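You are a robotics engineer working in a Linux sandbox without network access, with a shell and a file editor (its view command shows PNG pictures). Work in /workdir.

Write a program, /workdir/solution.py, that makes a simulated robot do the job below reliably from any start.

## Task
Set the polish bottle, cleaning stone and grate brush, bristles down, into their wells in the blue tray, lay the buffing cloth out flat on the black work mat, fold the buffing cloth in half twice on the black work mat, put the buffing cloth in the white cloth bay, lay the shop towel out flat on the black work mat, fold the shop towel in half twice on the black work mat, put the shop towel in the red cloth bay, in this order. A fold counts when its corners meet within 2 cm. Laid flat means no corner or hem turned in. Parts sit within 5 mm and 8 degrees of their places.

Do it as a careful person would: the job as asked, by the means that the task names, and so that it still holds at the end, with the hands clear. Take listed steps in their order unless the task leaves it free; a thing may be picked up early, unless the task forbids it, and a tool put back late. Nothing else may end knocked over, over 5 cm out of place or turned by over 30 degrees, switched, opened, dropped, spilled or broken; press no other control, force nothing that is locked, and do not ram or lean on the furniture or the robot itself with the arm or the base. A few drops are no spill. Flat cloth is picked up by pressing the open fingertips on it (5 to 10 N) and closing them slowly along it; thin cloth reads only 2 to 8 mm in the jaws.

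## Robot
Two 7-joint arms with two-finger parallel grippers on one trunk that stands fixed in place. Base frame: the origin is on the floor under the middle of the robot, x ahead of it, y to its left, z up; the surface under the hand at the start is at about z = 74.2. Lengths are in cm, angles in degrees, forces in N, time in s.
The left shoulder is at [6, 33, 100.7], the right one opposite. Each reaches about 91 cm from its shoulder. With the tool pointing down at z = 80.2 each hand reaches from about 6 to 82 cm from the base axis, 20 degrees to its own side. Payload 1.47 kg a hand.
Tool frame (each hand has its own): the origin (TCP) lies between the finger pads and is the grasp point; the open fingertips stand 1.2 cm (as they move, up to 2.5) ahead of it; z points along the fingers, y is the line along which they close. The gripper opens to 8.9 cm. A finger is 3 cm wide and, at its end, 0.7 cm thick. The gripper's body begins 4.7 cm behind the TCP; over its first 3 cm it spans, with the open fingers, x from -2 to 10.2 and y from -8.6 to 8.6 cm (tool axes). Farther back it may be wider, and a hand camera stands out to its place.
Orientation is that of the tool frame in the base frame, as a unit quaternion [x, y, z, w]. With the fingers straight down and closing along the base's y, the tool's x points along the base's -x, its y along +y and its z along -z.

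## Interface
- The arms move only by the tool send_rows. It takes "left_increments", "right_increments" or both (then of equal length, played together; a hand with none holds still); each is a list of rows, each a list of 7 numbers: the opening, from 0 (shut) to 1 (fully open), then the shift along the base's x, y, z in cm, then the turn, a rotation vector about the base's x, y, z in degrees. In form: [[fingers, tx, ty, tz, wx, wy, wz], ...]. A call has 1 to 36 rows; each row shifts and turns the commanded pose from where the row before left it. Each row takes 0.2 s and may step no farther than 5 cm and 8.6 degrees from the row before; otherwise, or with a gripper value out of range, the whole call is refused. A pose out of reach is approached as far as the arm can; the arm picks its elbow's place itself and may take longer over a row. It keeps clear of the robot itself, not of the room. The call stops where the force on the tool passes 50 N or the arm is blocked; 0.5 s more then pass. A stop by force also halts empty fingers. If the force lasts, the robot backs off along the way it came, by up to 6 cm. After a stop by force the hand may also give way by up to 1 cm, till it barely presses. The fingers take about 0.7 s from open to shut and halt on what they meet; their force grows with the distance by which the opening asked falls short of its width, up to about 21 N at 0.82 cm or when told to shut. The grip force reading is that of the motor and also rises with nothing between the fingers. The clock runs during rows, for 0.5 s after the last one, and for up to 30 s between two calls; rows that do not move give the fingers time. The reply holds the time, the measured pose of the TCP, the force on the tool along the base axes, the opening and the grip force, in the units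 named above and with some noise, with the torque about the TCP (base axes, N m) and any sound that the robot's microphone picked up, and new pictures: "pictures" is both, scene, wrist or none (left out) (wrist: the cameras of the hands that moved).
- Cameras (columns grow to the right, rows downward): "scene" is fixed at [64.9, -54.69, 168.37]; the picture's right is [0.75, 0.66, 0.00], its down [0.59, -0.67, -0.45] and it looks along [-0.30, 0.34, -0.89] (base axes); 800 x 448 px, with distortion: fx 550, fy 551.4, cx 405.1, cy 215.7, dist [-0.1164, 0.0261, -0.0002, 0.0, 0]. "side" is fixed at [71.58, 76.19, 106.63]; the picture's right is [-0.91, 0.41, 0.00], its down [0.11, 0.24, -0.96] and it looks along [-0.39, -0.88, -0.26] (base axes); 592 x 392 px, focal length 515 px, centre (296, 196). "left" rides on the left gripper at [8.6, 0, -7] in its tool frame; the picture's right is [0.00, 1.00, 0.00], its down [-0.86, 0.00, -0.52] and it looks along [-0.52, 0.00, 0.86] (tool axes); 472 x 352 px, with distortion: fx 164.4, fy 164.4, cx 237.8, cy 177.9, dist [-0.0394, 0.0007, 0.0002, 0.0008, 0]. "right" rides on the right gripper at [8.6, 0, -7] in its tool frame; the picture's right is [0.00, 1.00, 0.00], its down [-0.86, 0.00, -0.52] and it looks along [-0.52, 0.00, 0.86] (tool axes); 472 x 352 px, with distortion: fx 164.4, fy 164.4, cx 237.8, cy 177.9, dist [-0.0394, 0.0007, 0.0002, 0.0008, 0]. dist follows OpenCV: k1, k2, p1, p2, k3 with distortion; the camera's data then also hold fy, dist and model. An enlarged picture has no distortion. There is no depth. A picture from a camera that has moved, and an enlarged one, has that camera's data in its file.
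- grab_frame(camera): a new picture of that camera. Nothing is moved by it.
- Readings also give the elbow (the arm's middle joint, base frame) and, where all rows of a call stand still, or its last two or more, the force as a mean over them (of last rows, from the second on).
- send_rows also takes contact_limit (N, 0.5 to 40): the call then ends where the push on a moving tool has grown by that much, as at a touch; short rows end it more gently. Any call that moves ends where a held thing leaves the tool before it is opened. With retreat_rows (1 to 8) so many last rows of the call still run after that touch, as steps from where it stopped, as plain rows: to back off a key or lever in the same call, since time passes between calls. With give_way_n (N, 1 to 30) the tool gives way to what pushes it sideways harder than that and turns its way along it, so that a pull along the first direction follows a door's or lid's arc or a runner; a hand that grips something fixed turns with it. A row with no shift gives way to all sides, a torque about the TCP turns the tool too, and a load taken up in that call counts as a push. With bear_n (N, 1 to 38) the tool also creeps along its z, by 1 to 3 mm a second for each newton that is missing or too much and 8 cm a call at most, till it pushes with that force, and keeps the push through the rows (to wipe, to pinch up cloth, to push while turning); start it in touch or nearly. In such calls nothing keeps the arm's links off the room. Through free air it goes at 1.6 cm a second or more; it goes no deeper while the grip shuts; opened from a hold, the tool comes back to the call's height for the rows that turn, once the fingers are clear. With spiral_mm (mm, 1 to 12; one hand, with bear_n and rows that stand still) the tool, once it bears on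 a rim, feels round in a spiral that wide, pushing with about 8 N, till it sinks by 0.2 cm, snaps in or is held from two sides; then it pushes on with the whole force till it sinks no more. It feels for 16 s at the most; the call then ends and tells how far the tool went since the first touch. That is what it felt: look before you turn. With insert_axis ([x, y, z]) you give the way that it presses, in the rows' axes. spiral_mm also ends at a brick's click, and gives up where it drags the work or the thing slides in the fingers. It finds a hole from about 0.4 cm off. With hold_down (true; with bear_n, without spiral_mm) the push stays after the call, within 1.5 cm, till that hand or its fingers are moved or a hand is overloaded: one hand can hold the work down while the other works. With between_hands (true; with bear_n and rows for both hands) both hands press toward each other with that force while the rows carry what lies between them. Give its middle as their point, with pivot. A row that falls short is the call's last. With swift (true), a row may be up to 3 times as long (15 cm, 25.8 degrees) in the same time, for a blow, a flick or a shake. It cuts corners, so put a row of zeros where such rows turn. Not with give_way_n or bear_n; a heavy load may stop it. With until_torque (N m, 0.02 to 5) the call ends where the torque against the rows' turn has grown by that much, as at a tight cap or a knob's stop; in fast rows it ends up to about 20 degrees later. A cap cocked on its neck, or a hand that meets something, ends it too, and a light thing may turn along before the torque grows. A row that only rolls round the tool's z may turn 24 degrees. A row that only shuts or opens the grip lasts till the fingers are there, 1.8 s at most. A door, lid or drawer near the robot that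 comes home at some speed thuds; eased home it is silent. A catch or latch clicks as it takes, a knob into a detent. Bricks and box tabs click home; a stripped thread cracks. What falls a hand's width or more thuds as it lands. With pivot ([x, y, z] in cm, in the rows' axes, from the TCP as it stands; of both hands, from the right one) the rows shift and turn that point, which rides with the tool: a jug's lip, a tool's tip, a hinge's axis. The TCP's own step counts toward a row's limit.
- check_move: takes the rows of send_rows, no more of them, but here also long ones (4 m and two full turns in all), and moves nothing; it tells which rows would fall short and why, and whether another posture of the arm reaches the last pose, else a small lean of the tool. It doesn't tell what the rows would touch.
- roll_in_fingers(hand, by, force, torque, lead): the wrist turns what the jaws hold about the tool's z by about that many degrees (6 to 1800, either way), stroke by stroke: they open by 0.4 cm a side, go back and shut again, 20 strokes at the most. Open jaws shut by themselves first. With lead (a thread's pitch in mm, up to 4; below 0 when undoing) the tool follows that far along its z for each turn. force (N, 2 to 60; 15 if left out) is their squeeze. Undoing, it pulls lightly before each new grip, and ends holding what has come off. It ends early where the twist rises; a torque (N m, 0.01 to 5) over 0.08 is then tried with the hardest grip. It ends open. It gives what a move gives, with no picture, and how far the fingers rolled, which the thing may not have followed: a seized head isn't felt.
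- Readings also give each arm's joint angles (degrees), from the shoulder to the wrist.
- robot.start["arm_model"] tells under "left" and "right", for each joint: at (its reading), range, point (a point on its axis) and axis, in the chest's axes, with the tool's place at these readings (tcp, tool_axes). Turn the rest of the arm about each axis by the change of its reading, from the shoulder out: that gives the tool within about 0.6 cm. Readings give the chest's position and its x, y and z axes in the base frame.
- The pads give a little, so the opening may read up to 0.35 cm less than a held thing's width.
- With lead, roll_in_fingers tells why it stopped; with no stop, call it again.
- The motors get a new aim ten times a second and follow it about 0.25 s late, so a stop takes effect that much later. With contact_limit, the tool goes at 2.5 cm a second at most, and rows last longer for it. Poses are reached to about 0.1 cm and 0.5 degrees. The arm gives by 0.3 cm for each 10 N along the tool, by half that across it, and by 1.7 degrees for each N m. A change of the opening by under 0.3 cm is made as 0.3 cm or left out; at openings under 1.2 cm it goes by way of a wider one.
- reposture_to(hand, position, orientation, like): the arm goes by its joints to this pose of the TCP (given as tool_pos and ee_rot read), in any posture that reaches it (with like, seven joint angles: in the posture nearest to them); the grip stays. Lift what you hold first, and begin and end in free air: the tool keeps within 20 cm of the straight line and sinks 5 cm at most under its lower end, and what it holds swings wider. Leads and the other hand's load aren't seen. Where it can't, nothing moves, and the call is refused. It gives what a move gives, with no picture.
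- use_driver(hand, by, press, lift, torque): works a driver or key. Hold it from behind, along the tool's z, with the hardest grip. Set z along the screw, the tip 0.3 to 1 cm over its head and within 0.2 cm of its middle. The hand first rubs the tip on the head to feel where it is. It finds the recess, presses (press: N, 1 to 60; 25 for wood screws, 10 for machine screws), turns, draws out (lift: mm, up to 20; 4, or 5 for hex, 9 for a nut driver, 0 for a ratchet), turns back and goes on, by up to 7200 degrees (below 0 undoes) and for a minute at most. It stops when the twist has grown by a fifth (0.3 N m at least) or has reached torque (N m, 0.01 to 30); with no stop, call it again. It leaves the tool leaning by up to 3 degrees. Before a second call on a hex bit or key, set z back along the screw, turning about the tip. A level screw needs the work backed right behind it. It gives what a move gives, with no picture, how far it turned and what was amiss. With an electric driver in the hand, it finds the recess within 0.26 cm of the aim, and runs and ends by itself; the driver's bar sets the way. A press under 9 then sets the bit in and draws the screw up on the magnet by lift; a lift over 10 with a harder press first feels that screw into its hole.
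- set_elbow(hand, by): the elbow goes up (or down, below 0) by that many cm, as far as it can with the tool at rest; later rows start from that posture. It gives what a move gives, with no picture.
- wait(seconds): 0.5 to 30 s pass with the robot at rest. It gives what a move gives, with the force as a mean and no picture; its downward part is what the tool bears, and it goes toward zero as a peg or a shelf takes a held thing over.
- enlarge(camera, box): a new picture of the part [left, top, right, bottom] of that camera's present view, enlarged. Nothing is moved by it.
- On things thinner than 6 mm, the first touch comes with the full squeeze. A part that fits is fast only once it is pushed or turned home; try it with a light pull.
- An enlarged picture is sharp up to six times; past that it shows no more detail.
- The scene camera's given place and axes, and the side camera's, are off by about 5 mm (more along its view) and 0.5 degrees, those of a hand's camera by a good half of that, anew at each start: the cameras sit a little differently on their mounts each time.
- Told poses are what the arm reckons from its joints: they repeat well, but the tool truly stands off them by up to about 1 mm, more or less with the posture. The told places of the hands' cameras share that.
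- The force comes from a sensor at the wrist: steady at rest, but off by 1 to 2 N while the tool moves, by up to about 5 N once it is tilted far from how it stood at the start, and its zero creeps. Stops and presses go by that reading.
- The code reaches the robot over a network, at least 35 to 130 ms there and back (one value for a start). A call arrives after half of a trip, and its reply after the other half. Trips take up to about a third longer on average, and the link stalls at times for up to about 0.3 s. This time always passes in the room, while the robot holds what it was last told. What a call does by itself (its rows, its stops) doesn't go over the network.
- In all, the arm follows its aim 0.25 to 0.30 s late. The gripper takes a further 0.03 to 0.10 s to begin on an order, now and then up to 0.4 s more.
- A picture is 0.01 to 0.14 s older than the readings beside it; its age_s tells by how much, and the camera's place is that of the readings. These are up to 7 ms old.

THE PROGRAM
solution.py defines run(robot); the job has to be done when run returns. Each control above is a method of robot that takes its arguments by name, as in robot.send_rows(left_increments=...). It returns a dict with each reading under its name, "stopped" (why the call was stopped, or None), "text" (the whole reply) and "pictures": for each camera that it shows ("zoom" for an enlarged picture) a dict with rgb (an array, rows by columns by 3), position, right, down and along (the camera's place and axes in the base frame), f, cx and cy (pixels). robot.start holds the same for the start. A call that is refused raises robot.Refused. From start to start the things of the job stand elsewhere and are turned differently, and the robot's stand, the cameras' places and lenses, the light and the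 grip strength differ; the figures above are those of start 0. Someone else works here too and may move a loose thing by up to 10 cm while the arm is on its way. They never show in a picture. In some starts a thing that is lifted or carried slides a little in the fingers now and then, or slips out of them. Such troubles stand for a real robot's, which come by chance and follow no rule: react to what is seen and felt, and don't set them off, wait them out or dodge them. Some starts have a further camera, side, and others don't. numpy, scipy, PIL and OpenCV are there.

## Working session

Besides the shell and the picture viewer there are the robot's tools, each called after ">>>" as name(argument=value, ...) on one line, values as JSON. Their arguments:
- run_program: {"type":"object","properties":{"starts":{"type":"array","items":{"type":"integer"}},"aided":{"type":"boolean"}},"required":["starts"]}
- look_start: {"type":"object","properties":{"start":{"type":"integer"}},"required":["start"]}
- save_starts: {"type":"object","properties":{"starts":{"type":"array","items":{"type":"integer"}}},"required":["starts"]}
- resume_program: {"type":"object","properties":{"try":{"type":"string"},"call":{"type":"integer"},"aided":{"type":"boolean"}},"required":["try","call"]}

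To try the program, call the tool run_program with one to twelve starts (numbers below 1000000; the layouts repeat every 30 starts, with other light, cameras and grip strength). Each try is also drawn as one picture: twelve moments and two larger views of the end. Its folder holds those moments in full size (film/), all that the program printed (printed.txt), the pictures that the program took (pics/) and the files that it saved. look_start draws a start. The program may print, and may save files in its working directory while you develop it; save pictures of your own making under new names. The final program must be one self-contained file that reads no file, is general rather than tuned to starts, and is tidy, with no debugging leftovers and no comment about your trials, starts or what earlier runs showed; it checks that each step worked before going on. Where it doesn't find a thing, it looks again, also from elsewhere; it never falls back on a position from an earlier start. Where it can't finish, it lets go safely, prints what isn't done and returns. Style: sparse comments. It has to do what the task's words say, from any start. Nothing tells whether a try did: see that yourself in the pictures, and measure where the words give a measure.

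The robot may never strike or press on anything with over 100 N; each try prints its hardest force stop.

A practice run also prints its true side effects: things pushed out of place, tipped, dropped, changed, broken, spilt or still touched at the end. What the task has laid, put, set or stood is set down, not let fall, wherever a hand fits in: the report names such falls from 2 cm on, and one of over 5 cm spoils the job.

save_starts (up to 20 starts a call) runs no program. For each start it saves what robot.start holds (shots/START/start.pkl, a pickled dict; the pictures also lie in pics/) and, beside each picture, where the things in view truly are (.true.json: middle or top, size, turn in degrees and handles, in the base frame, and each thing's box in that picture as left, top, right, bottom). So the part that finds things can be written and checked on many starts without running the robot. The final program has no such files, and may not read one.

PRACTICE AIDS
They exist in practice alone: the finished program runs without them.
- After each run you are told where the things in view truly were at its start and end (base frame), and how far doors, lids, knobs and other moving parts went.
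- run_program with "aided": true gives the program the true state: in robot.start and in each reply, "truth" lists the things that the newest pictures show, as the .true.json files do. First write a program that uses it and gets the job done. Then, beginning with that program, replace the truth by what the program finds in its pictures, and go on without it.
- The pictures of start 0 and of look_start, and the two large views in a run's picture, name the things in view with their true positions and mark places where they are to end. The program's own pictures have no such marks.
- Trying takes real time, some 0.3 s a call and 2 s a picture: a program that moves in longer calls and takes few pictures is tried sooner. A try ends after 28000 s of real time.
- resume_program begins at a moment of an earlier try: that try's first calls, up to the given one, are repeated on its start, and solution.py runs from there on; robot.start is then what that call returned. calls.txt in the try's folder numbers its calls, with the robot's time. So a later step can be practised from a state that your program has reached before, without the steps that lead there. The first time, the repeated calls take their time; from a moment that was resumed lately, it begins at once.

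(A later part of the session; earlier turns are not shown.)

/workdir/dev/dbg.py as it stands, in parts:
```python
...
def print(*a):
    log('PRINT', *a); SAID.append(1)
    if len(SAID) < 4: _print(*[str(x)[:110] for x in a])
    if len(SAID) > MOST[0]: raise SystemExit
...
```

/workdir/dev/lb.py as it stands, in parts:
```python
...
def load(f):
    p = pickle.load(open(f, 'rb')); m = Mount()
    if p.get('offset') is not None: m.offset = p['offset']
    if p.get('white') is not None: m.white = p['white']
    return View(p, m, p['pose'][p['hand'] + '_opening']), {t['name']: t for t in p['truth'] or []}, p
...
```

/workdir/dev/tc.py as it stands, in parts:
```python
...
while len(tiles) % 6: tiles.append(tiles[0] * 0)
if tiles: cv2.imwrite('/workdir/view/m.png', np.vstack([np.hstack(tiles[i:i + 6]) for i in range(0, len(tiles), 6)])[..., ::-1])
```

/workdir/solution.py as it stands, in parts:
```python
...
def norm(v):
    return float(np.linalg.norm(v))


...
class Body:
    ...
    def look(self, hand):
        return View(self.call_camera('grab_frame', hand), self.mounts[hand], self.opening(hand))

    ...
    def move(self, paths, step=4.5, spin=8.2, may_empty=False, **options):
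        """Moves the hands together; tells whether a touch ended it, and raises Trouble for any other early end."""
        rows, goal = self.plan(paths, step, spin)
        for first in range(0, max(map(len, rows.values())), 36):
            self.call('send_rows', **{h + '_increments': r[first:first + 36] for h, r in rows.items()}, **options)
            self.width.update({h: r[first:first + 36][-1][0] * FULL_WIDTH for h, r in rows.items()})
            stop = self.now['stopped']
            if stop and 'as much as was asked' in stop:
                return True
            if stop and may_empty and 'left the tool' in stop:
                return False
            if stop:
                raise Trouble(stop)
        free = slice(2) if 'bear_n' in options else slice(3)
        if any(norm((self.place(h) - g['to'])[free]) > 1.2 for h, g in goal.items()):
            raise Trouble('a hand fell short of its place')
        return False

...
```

```bash
cd /workdir; cp solution.py dev/final_122.py; cat > dev/eg.py <<'E'
import numpy as np, sys
D = eval(open(sys.argv[1]).read())
for n, cs in D.items():
    out = []
    for c in cs:
        c = np.array(c); d = np.linalg.norm(c[:, None] - c, axis=-1); h = np.linalg.norm((c[:, None] - c)[..., :2], axis=-1)
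        out.append(f'3D {d.max():.1f} xy {h.max():.1f} pairs {max(d[0,1], d[2,3]):.1f} ' + str(np.round((c[1:] - c[0]) * 10).astype(int).tolist()).replace(' ', '').ljust(42))
    print(n, *out)
E
cat > dev/e122.txt <<'E'
{60:([[25.1,-38.1,74.5],[24.0,-38.5,75.8],[24.8,-37.2,75.1],[26.0,-38.7,74.6]],[[57.3,-51.1,74.5],[57.0,-51.6,74.9],[57.3,-51.9,74.5],[57.5,-50.5,74.7]]),
61:([[23.9,-29.6,74.5],[23.9,-30.7,76.2],[22.8,-31.0,75.7],[24.7,-29.6,74.8]],[[56.3,-41.3,74.5],[55.3,-41.9,75.0],[55.6,-41.6,74.6],[54.2,-42.3,74.6]]),
62:([[29.5,-24.5,74.5],[30.5,-25.0,76.1],[28.5,-25.1,74.8],[30.0,-24.4,75.0]],[[61.9,-35.1,74.5],[61.7,-36.3,74.8],[62.2,-36.7,74.5],[61.9,-33.4,74.6]]),
63:([[39.2,-29.0,74.5],[38.7,-29.7,75.8],[37.9,-29.5,75.2],[39.6,-29.2,74.8]],[[71.4,-41.0,74.5],[70.7,-41.0,75.0],[71.5,-40.6,74.6],[70.4,-40.2,74.7]]),
64:([[33.8,-38.7,74.5],[33.8,-39.6,76.1],[32.6,-39.5,74.8],[34.3,-38.6,74.9]],[[67.4,-40.0,74.5],[66.6,-40.4,75.3],[67.2,-40.1,74.7],[68.0,-41.7,75.7]]),
65:([[23.8,-34.1,74.6],[25.2,-34.7,76.0],[24.7,-33.2,75.2],[25.3,-32.8,74.9]],[[57.5,-46.8,74.6],[57.5,-46.7,75.1],[57.2,-47.2,74.9],[57.4,-47.2,74.7]]),
66:([[23.8,-38.3,74.5],[23.9,-39.1,76.5],[24.1,-36.5,74.6],[24.6,-37.8,74.6]],[[56.1,-52.2,74.5],[55.8,-51.7,75.1],[55.9,-52.0,74.7],[54.6,-52.3,74.8]]),
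68:([[29.4,-38.3,74.5],[29.5,-39.2,75.8],[30.2,-37.9,75.3],[30.5,-38.6,74.6]],[[60.9,-52.6,74.5],[60.3,-51.4,75.5],[60.9,-52.4,74.9],[60.5,-52.7,74.9]]),
69:([[30.4,-33.8,74.5],[31.8,-37.2,75.0],[30.4,-36.4,75.0],[30.2,-32.9,74.8]],[[62.6,-36.1,74.5],[62.4,-35.7,75.2],[62.4,-37.1,74.7],[62.5,-37.1,74.5]]),
70:([[34.2,-29.2,74.5],[34.7,-31.4,75.9],[33.4,-31.1,75.7],[35.2,-29.3,75.0]],[[66.5,-40.4,74.5],[66.4,-40.5,74.7],[65.3,-40.7,74.7],[64.9,-40.5,74.6]]),
72:([[34.1,-28.7,74.6],[34.3,-29.9,75.9],[33.3,-29.1,75.4],[34.9,-28.6,74.7]],[[66.6,-41.4,74.5],[67.0,-41.0,75.1],[67.2,-40.6,74.7],[66.5,-40.9,74.7]])}
E
python3 dev/eg.py dev/e122.txt; ls runs/122_start67 runs/122_start67/pics | tr '\n' ' '; echo; sed -n 128,235p runs/122_start67/calls.txt | tr '\n' ';' | sed 's/ s / /g;s/send_rows/S/g;s/grab_frame/G/g'
```

```text
60 3D 2.3 xy 2.0 pairs 2.0 [[-11,-4,13],[-3,9,6],[9,-6,1]]            3D 1.4 xy 1.4 pairs 1.4 [[-3,-5,4],[0,-8,0],[2,6,2]]              
61 3D 2.5 xy 2.4 pairs 2.5 [[0,-11,17],[-11,-14,12],[8,0,3]]          3D 2.3 xy 2.3 pairs 1.6 [[-10,-6,5],[-7,-3,1],[-21,-10,1]]        
62 3D 2.4 xy 2.0 pairs 2.0 [[10,-5,16],[-10,-6,3],[5,1,5]]            3D 3.3 xy 3.3 pairs 3.3 [[-2,-12,3],[3,-16,0],[0,17,1]]           
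63 3D 1.8 xy 1.7 pairs 1.8 [[-5,-7,13],[-13,-5,7],[4,-2,3]]           3D 1.3 xy 1.3 pairs 1.2 [[-7,0,5],[1,4,1],[-10,8,2]]              
64 3D 1.9 xy 1.9 pairs 1.9 [[0,-9,16],[-12,-8,3],[5,1,4]]             3D 2.2 xy 1.9 pairs 2.0 [[-8,-4,8],[-2,-1,2],[6,-17,12]]          
65 3D 2.2 xy 2.0 pairs 2.1 [[14,-6,14],[9,9,6],[15,13,3]]             3D 0.6 xy 0.6 pairs 0.5 [[0,1,5],[-3,-4,3],[-1,-4,1]]             
66 3D 3.2 xy 2.6 pairs 2.2 [[1,-8,20],[3,18,1],[8,5,1]]               3D 1.5 xy 1.5 pairs 1.3 [[-3,5,6],[-2,2,2],[-15,-1,3]]            
68 3D 1.7 xy 1.5 pairs 1.6 [[1,-9,13],[8,4,8],[11,-3,1]]              3D 1.7 xy 1.3 pairs 1.7 [[-6,12,10],[0,2,4],[-4,-1,4]]            
69 3D 4.6 xy 4.6 pairs 3.7 [[14,-34,5],[0,-26,5],[-2,9,3]]            3D 1.6 xy 1.4 pairs 0.8 [[-2,4,7],[-2,-10,2],[-1,-10,0]]          
70 3D 2.7 xy 2.5 pairs 2.7 [[5,-22,14],[-8,-19,12],[10,-1,5]]         3D 1.6 xy 1.6 pairs 0.5 [[-1,-1,2],[-12,-3,2],[-16,-1,1]]         
72 3D 1.9 xy 1.7 pairs 1.8 [[2,-12,13],[-8,-4,8],[8,1,1]]             3D 1.0 xy 1.0 pairs 0.8 [[4,4,6],[6,8,2],[-1,5,2]]                
runs/122_start67: calls.txt film film.png pics printed.txt solution.py  runs/122_start67/pics: 000_left.json 000_left.png 000_right.json 000_right.png 000_scene.json 000_scene.png 000_side.json 000_side.png 003_right.json 003_right.png 006_right.json 006_right.png 008_right.json 008_right.png 011_right.json 011_right.png 014_right.json 014_right.png 017_right.json 017_right.png 034_right.json 034_right.png 036_right.json 036_right.png 039_right.json 039_right.png 041_right.json 041_right.png 058_right.json 058_right.png 060_right.json 060_right.png 063_right.json 063_right.png 065_right.json 065_right.png 080_right.json 080_right.png 083_right.json 083_right.png 087_left.json 087_left.png 089_left.json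 089_left.png 091_left.json 091_left.png 095_right.json 095_right.png 096_left.json 096_left.png 112_left.json 112_left.png 113_right.json 113_right.png 126_left.json 126_left.png 127_right.json 127_right.png 134_right.json 134_right.png 135_left.json 135_left.png 149_left.json 149_left.png 150_right.json 150_right.png 152_right.json 152_right.png 161_left.json 161_left.png 174_left.json 174_left.png 175_right.json 175_right.png 177_right.json 177_right.png 187_left.json 187_left.png 196_left.json 196_left.png 197_right.json 197_right.png 203_left.json 203_left.png 204_right.json 204_right.png 211_left.json 211_left.png 212_right.json 212_right.png 214_right.json 214_right.png 226_left.json 226_left.png 227_right.json 227_right.png 229_right.json 229_right.png 241_left.json 241_left.png 242_right.json 242_right.png 245_right.json 245_right.png 256_left.json 256_left.png 257_right.json 257_right.png 264_left.json 264_left.png 265_right.json 265_right.png 267_right.json 267_right.png 
128 235.7 S;129 236.7 S;130 237.7 S;131 238.9 S;132 242.0 S;133 242.1 G;134 244.2 S;135 245.4 S;136 248.4 S;137 249.4 S;138 250.4 S;139 251.2 S;140 254.2 S;141 258.8 S;142 261.2 S;143 265.2 S;144 265.3 G;145 265.4 G;146 268.0 S;147 268.1 G;148 269.5 S;149 270.7 S;150 273.7 S;151 274.7 S;152 275.5 S;153 276.7 S;154 279.9 S;155 282.1 reposture_to;156 282.2 G;157 283.7 S;158 284.5 S;159 286.1 S;160 289.9 S;161 294.1 reposture_to;162 296.3 S;163 300.3 S;164 300.4 G;165 300.4 G;166 302.5 S;167 304.3 S;168 305.9 S;169 307.1 S;170 308.9 S;171 309.0 G;172 309.1 G;173 310.3 S;174 312.1 S;175 313.8 S;176 315.0 S;177 317.4 S;178 317.4 G;179 317.5 G;180 320.2 S;181 320.2 G;182 321.5 S;183 322.7 S;184 326.2 S;185 327.3 S;186 328.3 S;187 329.1 S;188 331.1 S;189 334.7 S;190 336.9 S;191 340.2 S;192 340.3 G;193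 340.4 G;194 343.2 S;195 343.3 G;196 344.5 S;197 345.7 S;198 349.4 S;199 350.4 S;200 351.4 S;201 352.2 S;202 353.8 S;203 356.9 S;204 363.7 S;205 366.9 S;206 367.0 G;207 367.0 G;208 369.9 S;209 370.0 G;210 371.4 S;211 372.6 S;212 375.6 S;213 376.6 S;214 377.6 S;215 378.4 S;216 380.2 S;217 383.0 S;218 385.2 S;219 389.2 S;220 389.3 G;221 389.3 G;222 390.6 S;223 392.4 S;224 394.0 S;225 395.2 S;226 397.0 S;227 397.1 G;228 397.1 G;229 400.0 S;230 400.0 G;231 402.1 S;232 405.9 S;233 407.9 S;234 409.9 S;235 412.4 S;
```

View /workdir/runs/122_start67/film.png

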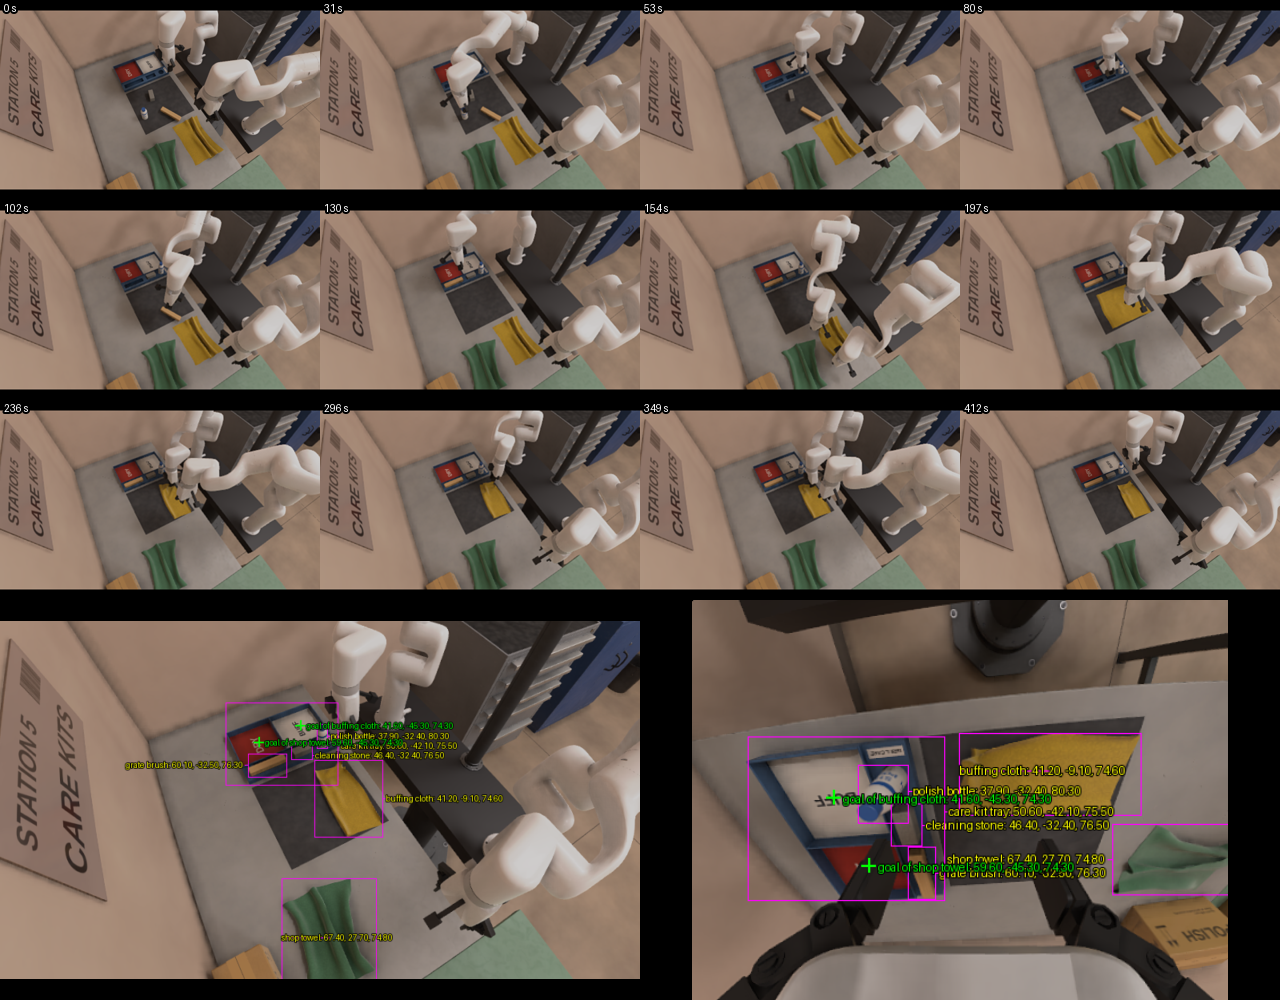

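```bash
cd /workdir; cat > dev/pp.py <<'E'
import sys, cv2, numpy as np
cols, w, run = int(sys.argv[1]), int(sys.argv[2]), sys.argv[3]; ims = []
import glob
for n in sys.argv[4:]:
    f = glob.glob(f'/workdir/runs/{run}/pics/{n}*.png')[0] if '/' not in n else glob.glob(f'/workdir/runs/{n.split("/")[0]}/pics/{n.split("/")[1]}*.png')[0]
    im = cv2.imread(f); im = cv2.resize(im, (w, int(im.shape[0] * w / im.shape[1])), interpolation=cv2.INTER_CUBIC)
    cv2.putText(im, n, (4, 14), 0, .5, (0, 255, 255), 1); ims.append(im)
h = max(i.shape[0] for i in ims); ims = [np.vstack([i, np.zeros((h - i.shape[0], w, 3), np.uint8)]) for i in ims]
ims += [np.zeros((h, w, 3), np.uint8)] * (-len(ims) % cols)
cv2.imwrite('/workdir/view/m.png', np.vstack([np.hstack(ims[i:i + cols]) for i in range(0, len(ims), cols)]))
E
python3 dev/pp.py 3 560 122_start67 127 150 152 161 175 177 187 197 214; for n in 150_right 152_right 161_left 177_right 187_left; do python3 -c "
import json,sys; d=json.load(open('runs/122_start67/pics/$n.json')); print('$n', d.get('position'), d.get('along'), d.get('right'))"; done; ls runs/122_start69/pics | grep png | tr '\n' ' ' | cut -c1-2000; grep -n -i 'stop\|block' runs/122_start69/calls.txt
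```

```text
150_right [42.24, -11.87, 100.9] [0.0002, -0.5143, -0.8577] [1.0, 0.0065, -0.0036]
152_right [27.65, -20.09, 92.88] [0.5173, -0.0401, -0.8549] [0.0815, 0.9967, 0.0026]
161_left [54.9, -22.18, 92.97] [-0.5149, 0.0441, -0.856] [-0.0809, -0.9967, -0.0027]
177_right [28.08, -18.74, 92.84] [0.5066, -0.0935, -0.8571] [0.1735, 0.9848, -0.0048]
187_left [51.4, -23.76, 92.96] [-0.5096, 0.0967, -0.855] [-0.1724, -0.985, -0.0087]
000_left.png 000_right.png 000_scene.png 000_side.png 002_right.png 004_right.png 007_right.png 009_right.png 012_right.png 015_right.png 031_right.png 033_right.png 036_right.png 038_right.png 054_right.png 056_right.png 059_right.png 061_right.png 076_right.png 079_right.png 083_left.png 085_left.png 087_left.png 090_right.png 091_left.png 107_left.png 108_right.png 122_left.png 123_right.png 130_right.png 131_left.png 145_left.png 146_right.png 152_left.png 153_right.png 156_right.png 165_left.png 172_right.png 179_left.png 180_right.png 184_right.png 185_zoom.png 187_right.png 189_right.png 191_right.png 207_right.png 219_left.png 220_right.png 223_right.png 225_right.png 227_right.png 251_right.png 253_right.png 254_zoom.png 256_right.png 258_left.png 260_left.png 267_left.png 269_left.png 275_left.png 282_left.png 288_left.png 291_right.png 292_left.png 306_left.png 307_right.png 320_left.png 321_right.png 323_right.png 324_left.png 338_left.png 339_right.png 341_right.png 342_left.png 361_left.png 362_right.png 374_left.png 375_right.png 385_right.png 386_left.png 398_left.png 399_right.png 401_right.png 410_left.png 417_right.png 425_left.png 426_right.png 429_right.png 431_right.png 433_right.png 446_right.png 454_right.png 456_right.png 457_zoom.png 464_right.png 465_zoom.png 467_right.png 
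```

View /workdir/view/m.png

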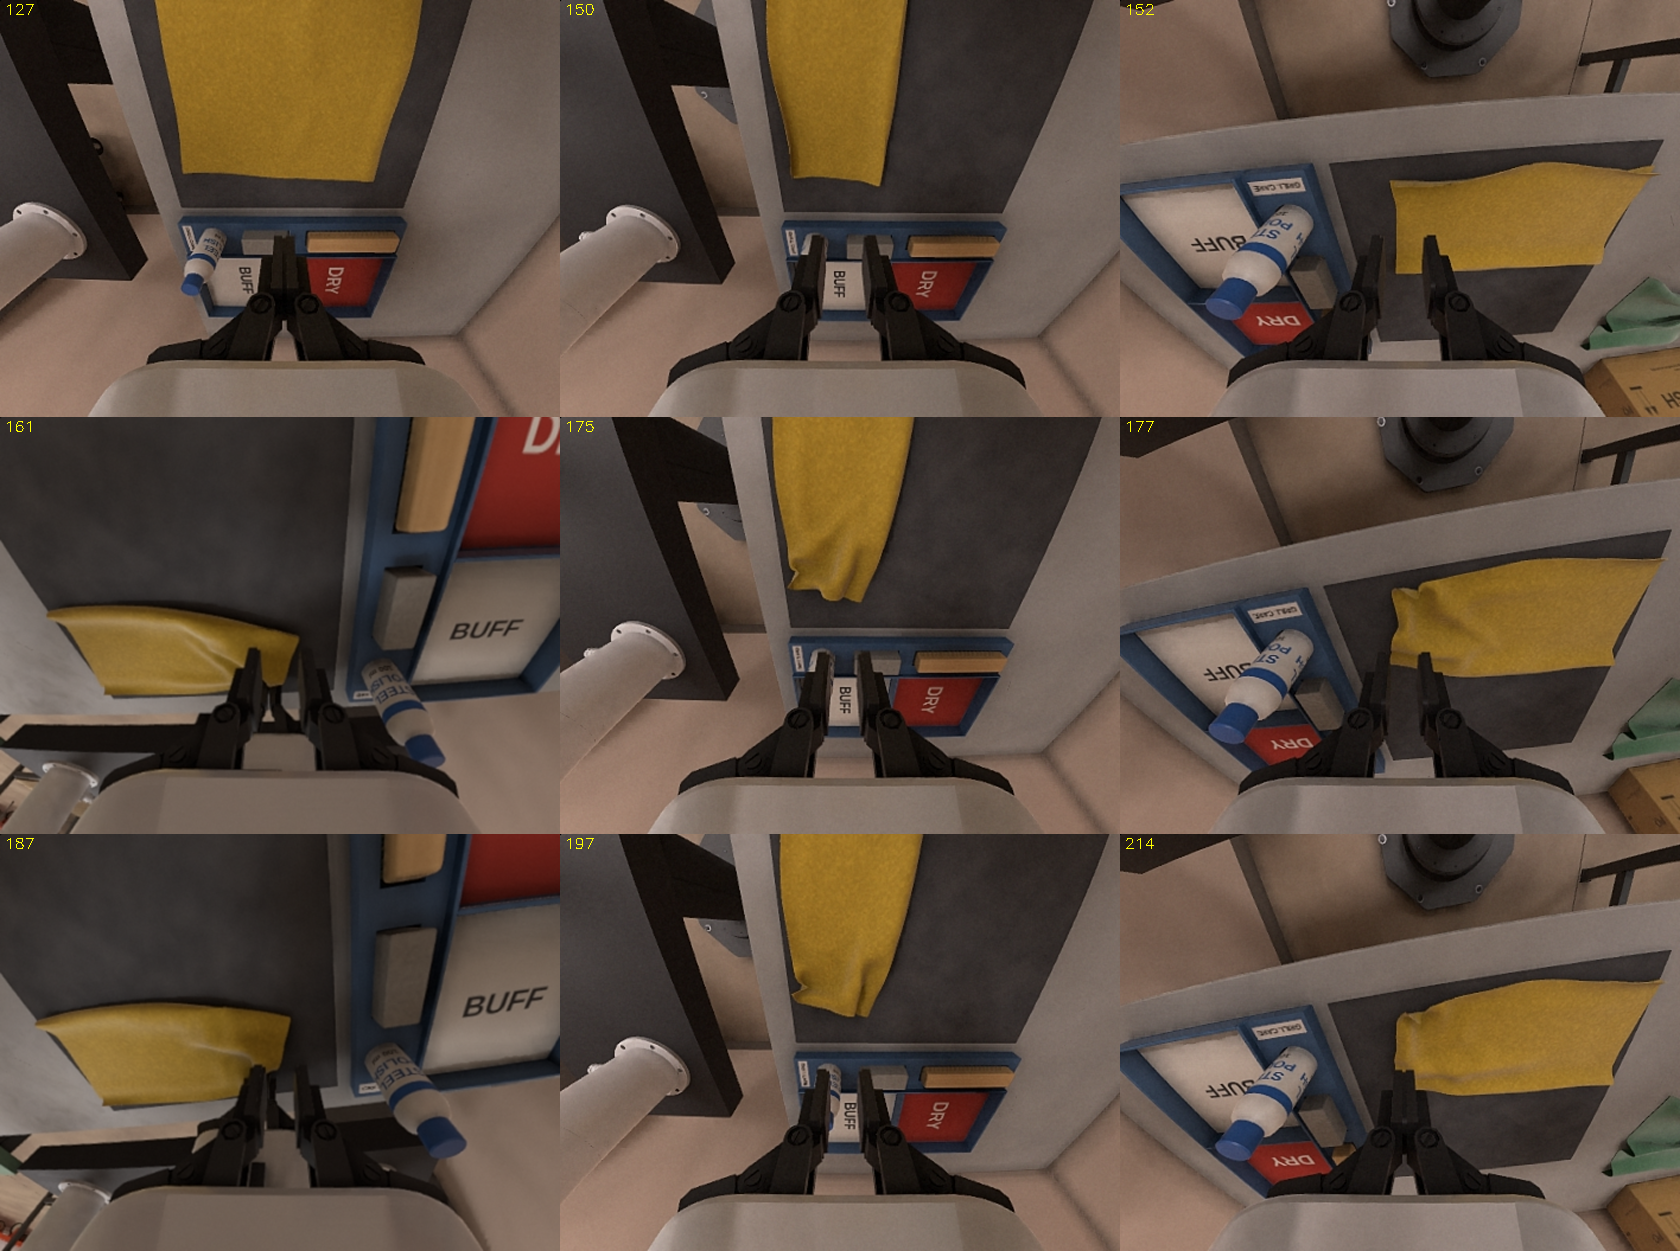

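```bash
cd /workdir; for r in 69 62; do echo == $r; awk '{print $1, $2, $4}' runs/122_start$r/calls.txt | sed -n 150,235p | sed 's/send_rows/S/;s/grab_frame/G/;s/reposture_to/R/;s/enlarge/E/' | tr '\n' ';'; echo; done; for n in 191_right 207_right 220_right; do python3 -c "
import json,sys; d=json.load(open('runs/122_start69/pics/$n.json')); print('$n', d)" | cut -c1-300; done; python3 dev/pp.py 3 560 122_start69 180 191 207 220 227 251; grep -h -A14 'RESULT   behind' runs/120_start24/log.txt | sed -n 16,34p | cut -c1-200
```

```text
== 69
150 273.2 G;151 276.1 S;152 278.1 S;153 278.3 G;154 278.4 E;155 281.5 S;156 281.6 G;157 285.2 S;158 285.4 G;159 288.6 S;160 288.7 G;161 291.0 S;162 293.3 S;163 295.1 S;164 296.2 S;165 297.5 S;166 301.9 S;167 302.8 S;168 303.7 S;169 305.1 S;170 306.5 S;171 310.0 S;172 312.6 S;173 314.6 S;174 314.7 G;175 317.9 S;176 319.4 S;177 324.0 S;178 327.3 S;179 330.9 S;180 333.4 S;181 334.2 S;182 341.0 S;183 344.5 S;184 344.6 G;185 344.8 G;186 347.7 S;187 349.9 S;188 350.0 G;189 353.7 S;190 353.8 G;191 356.0 S;192 356.1 G;193 358.6 S;194 362.2 S;195 364.1 S;196 365.1 S;197 366.4 S;198 370.6 S;199 372.0 S;200 372.9 S;201 374.7 S;202 376.1 S;203 379.0 S;204 382.4 S;205 384.4 S;206 387.5 S;207 388.3 S;208 391.8 S;209 393.1 R;210 400.0 S;211 402.7 S;212 407.8 S;213 407.9 G;214 409.0 S;215 409.1 G;216 409.3 E;217 410.5 S;218 410.6 G;219 413.7 S;220 413.8 G;221 414.7 S;222 414.8 G;223 416.7 S;224 418.2 S;225 425.8 S;226 427.2 S;227 429.6 S;228 429.8 G;229 430.6 S;230 430.8 G;231 432.6 S;232 434.1 S;233 438.8 S;234 440.0 S;235 442.6 S;
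== 62
150 277.3 S;151 278.7 S;152 278.8 G;153 278.9 E;154 282.0 S;155 282.1 G;156 285.8 S;157 285.9 G;158 289.9 S;159 290.0 G;160 293.1 S;161 295.4 S;162 296.4 R;163 298.2 S;164 299.3 S;165 300.5 S;166 306.8 S;167 308.6 S;168 311.3 S;169 313.3 S;170 315.3 S;171 315.4 G;172 318.5 S;173 319.9 S;174 323.6 S;175 324.9 R;176 331.7 S;177 334.4 S;178 339.4 S;179 339.6 G;180 340.6 S;181 342.0 R;182 342.1 G;183 342.2 E;184 343.5 S;185 345.6 S;186 347.4 S;187 348.9 S;188 350.1 S;189 351.4 S;190 351.5 G;191 351.6 E;192 353.1 S;193 355.1 S;194 356.8 S;195 358.0 S;196 359.3 S;197 360.5 S;198 360.6 G;199 360.8 E;200 362.1 S;201 364.1 S;202 365.6 S;203 366.9 S;204 368.1 S;205 369.2 S;206 369.3 G;207 372.4 S;208 372.5 G;209 374.2 S;210 375.6 S;211 383.5 S;212 384.8 S;213 387.3 S;214 387.4 G;215 388.5 S;216 388.6 G;217 390.5 S;218 392.0 S;219 397.0 S;220 398.5 S;221 400.9 S;222 401.0 G;223 402.3 S;224 402.4 G;225 404.3 S;226 405.7 S;227 412.0 S;228 413.2 S;229 415.5 S;230 415.7 G;231 417.6 S;232 419.0 S;233 422.7 S;234 424.0 S;235 426.2 S;
191_right {'position': [47.08, 22.58, 92.91], 'right': [0.9838, -0.179, 0.0013], 'down': [-0.1542, -0.844, 0.5137], 'along': [-0.0909, -0.5057, -0.858], 'f': 164.4, 'cx': 237.8, 'cy': 177.9, 'fy': 164.4, 'dist': [-0.0394, 0.0007, 0.0002, 0.0008, 0], 'model': 'radial', 'age_s': 0.042}
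207_right {'position': [43.09, 22.59, 92.5], 'right': [0.9802, -0.179, -0.0843], 'down': [-0.1082, -0.8416, 0.529], 'along': [-0.1656, -0.5095, -0.8444], 'f': 164.4, 'cx': 237.8, 'cy': 177.9, 'fy': 164.4, 'dist': [-0.0394, 0.0007, 0.0002, 0.0008, 0], 'model': 'radial', 'age_s': 0.05}
220_right {'position': [46.94, 2.52, 100.8], 'right': [1.0, 0.0027, 0.0021], 'down': [0.0012, -0.8568, 0.5157], 'along': [0.0033, -0.5157, -0.8568], 'f': 164.4, 'cx': 237.8, 'cy': 177.9, 'fy': 164.4, 'dist': [-0.0394, 0.0007, 0.0002, 0.0008, 0], 'model': 'radial', 'age_s': 0.031}
--
RESULT   behind 0.0 120
   #181 t319.4 send  r [ 36.51   9.5  104.  ] F[-0.3, -0.3, -0.2] op 0.24 gf 16.5 ey -25 j7 -35 J[51, 9, 4, 94, 0] 
   #182 t321.0 send  r [ 36.53   9.49 103.99] F[-0.4, -0.1, 0.1] op 0.24 gf 16.3 ey -25 j7 5 J[53, 9, 2, 94, -1] 
   #183 t324.6 send  r [ 39.91 -34.27 104.04] F[-0.4, -0.3, -0.1] op 0.24 gf 16.5 ey -43 j7 -75 J[38, -33, -32, 130, -17] 
   #184 t326.1 repo {'hand': 'right', 'position': [39.91, -34.27, 104.04], 'orientation': [0.71, 0.704, -0.001, 0.0], 'like': [-2.1448436098810646, -28.222389440120452, 0.0, 130.0, 0.0, 79.6, -74.9]} 
TAG 
   #185 look right
      true [[40.0,-29.5,88.4],[37.5,-29.7,90.7],[37.3,-28.9,89.5],[39.3,-29.2,89.8]] d [3.4 1.5 2.  1.6 3.  2.1] open 0.07 top 103.2
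RESULT yellow over #185 c0 [40.0,-29.5,88.4] rel [[-2.5,-0.2,2.3],[-2.7,0.6,1.1],[-0.7,0.3,1.4]] max 3.4 xy 2.8
   #186 t333.0 send  r [ 43.21 -34.2   77.82] F[-2.0, -0.6, 1.2] op 0.28 gf 17.3 ey -32 j7 -94 J[6, 23, -9, 120, 4] 
   #187 t335.8 send  r [ 44.57 -34.22  92.02] F[-0.3, -0.3, 0.0] op 2.44 gf 0.1 ey -34 j7 -90 J[7, -13, -8, 138, -2] 
inspect ()
   #188 t340.8 send  r [ 36.69 -28.29  93.95] F[-0.5, -0.3, 0.0] op 2.44 gf 0.2 ey -28 j7 87 J[-16, -33, 22, 149, 14] 
   #189 look right
      true [[30.0,-28.8,74.7],[32.3,-28.4,75.7],[30.9,-27.8,75.5],[31.1,-28.5,74.7]] d [2.5 1.5 1.1 1.1 1.6 1.6] open 0.27 top 77.0
--
RESULT   behind 0.0 336
   #310 t550.2 send  l [47.44 12.91 78.27] F[-1.8, 0.6, -1.0] op 0.32 gf 22.1 ey 31 j7 8 J[1, 24, 20, 120, 10] r [35.76 13.42 78.32] F[1.5, -0.5, -0.4] op 0.24 gf 24.2 ey -14 j7 -100 J[63, 34, -1, 101
```

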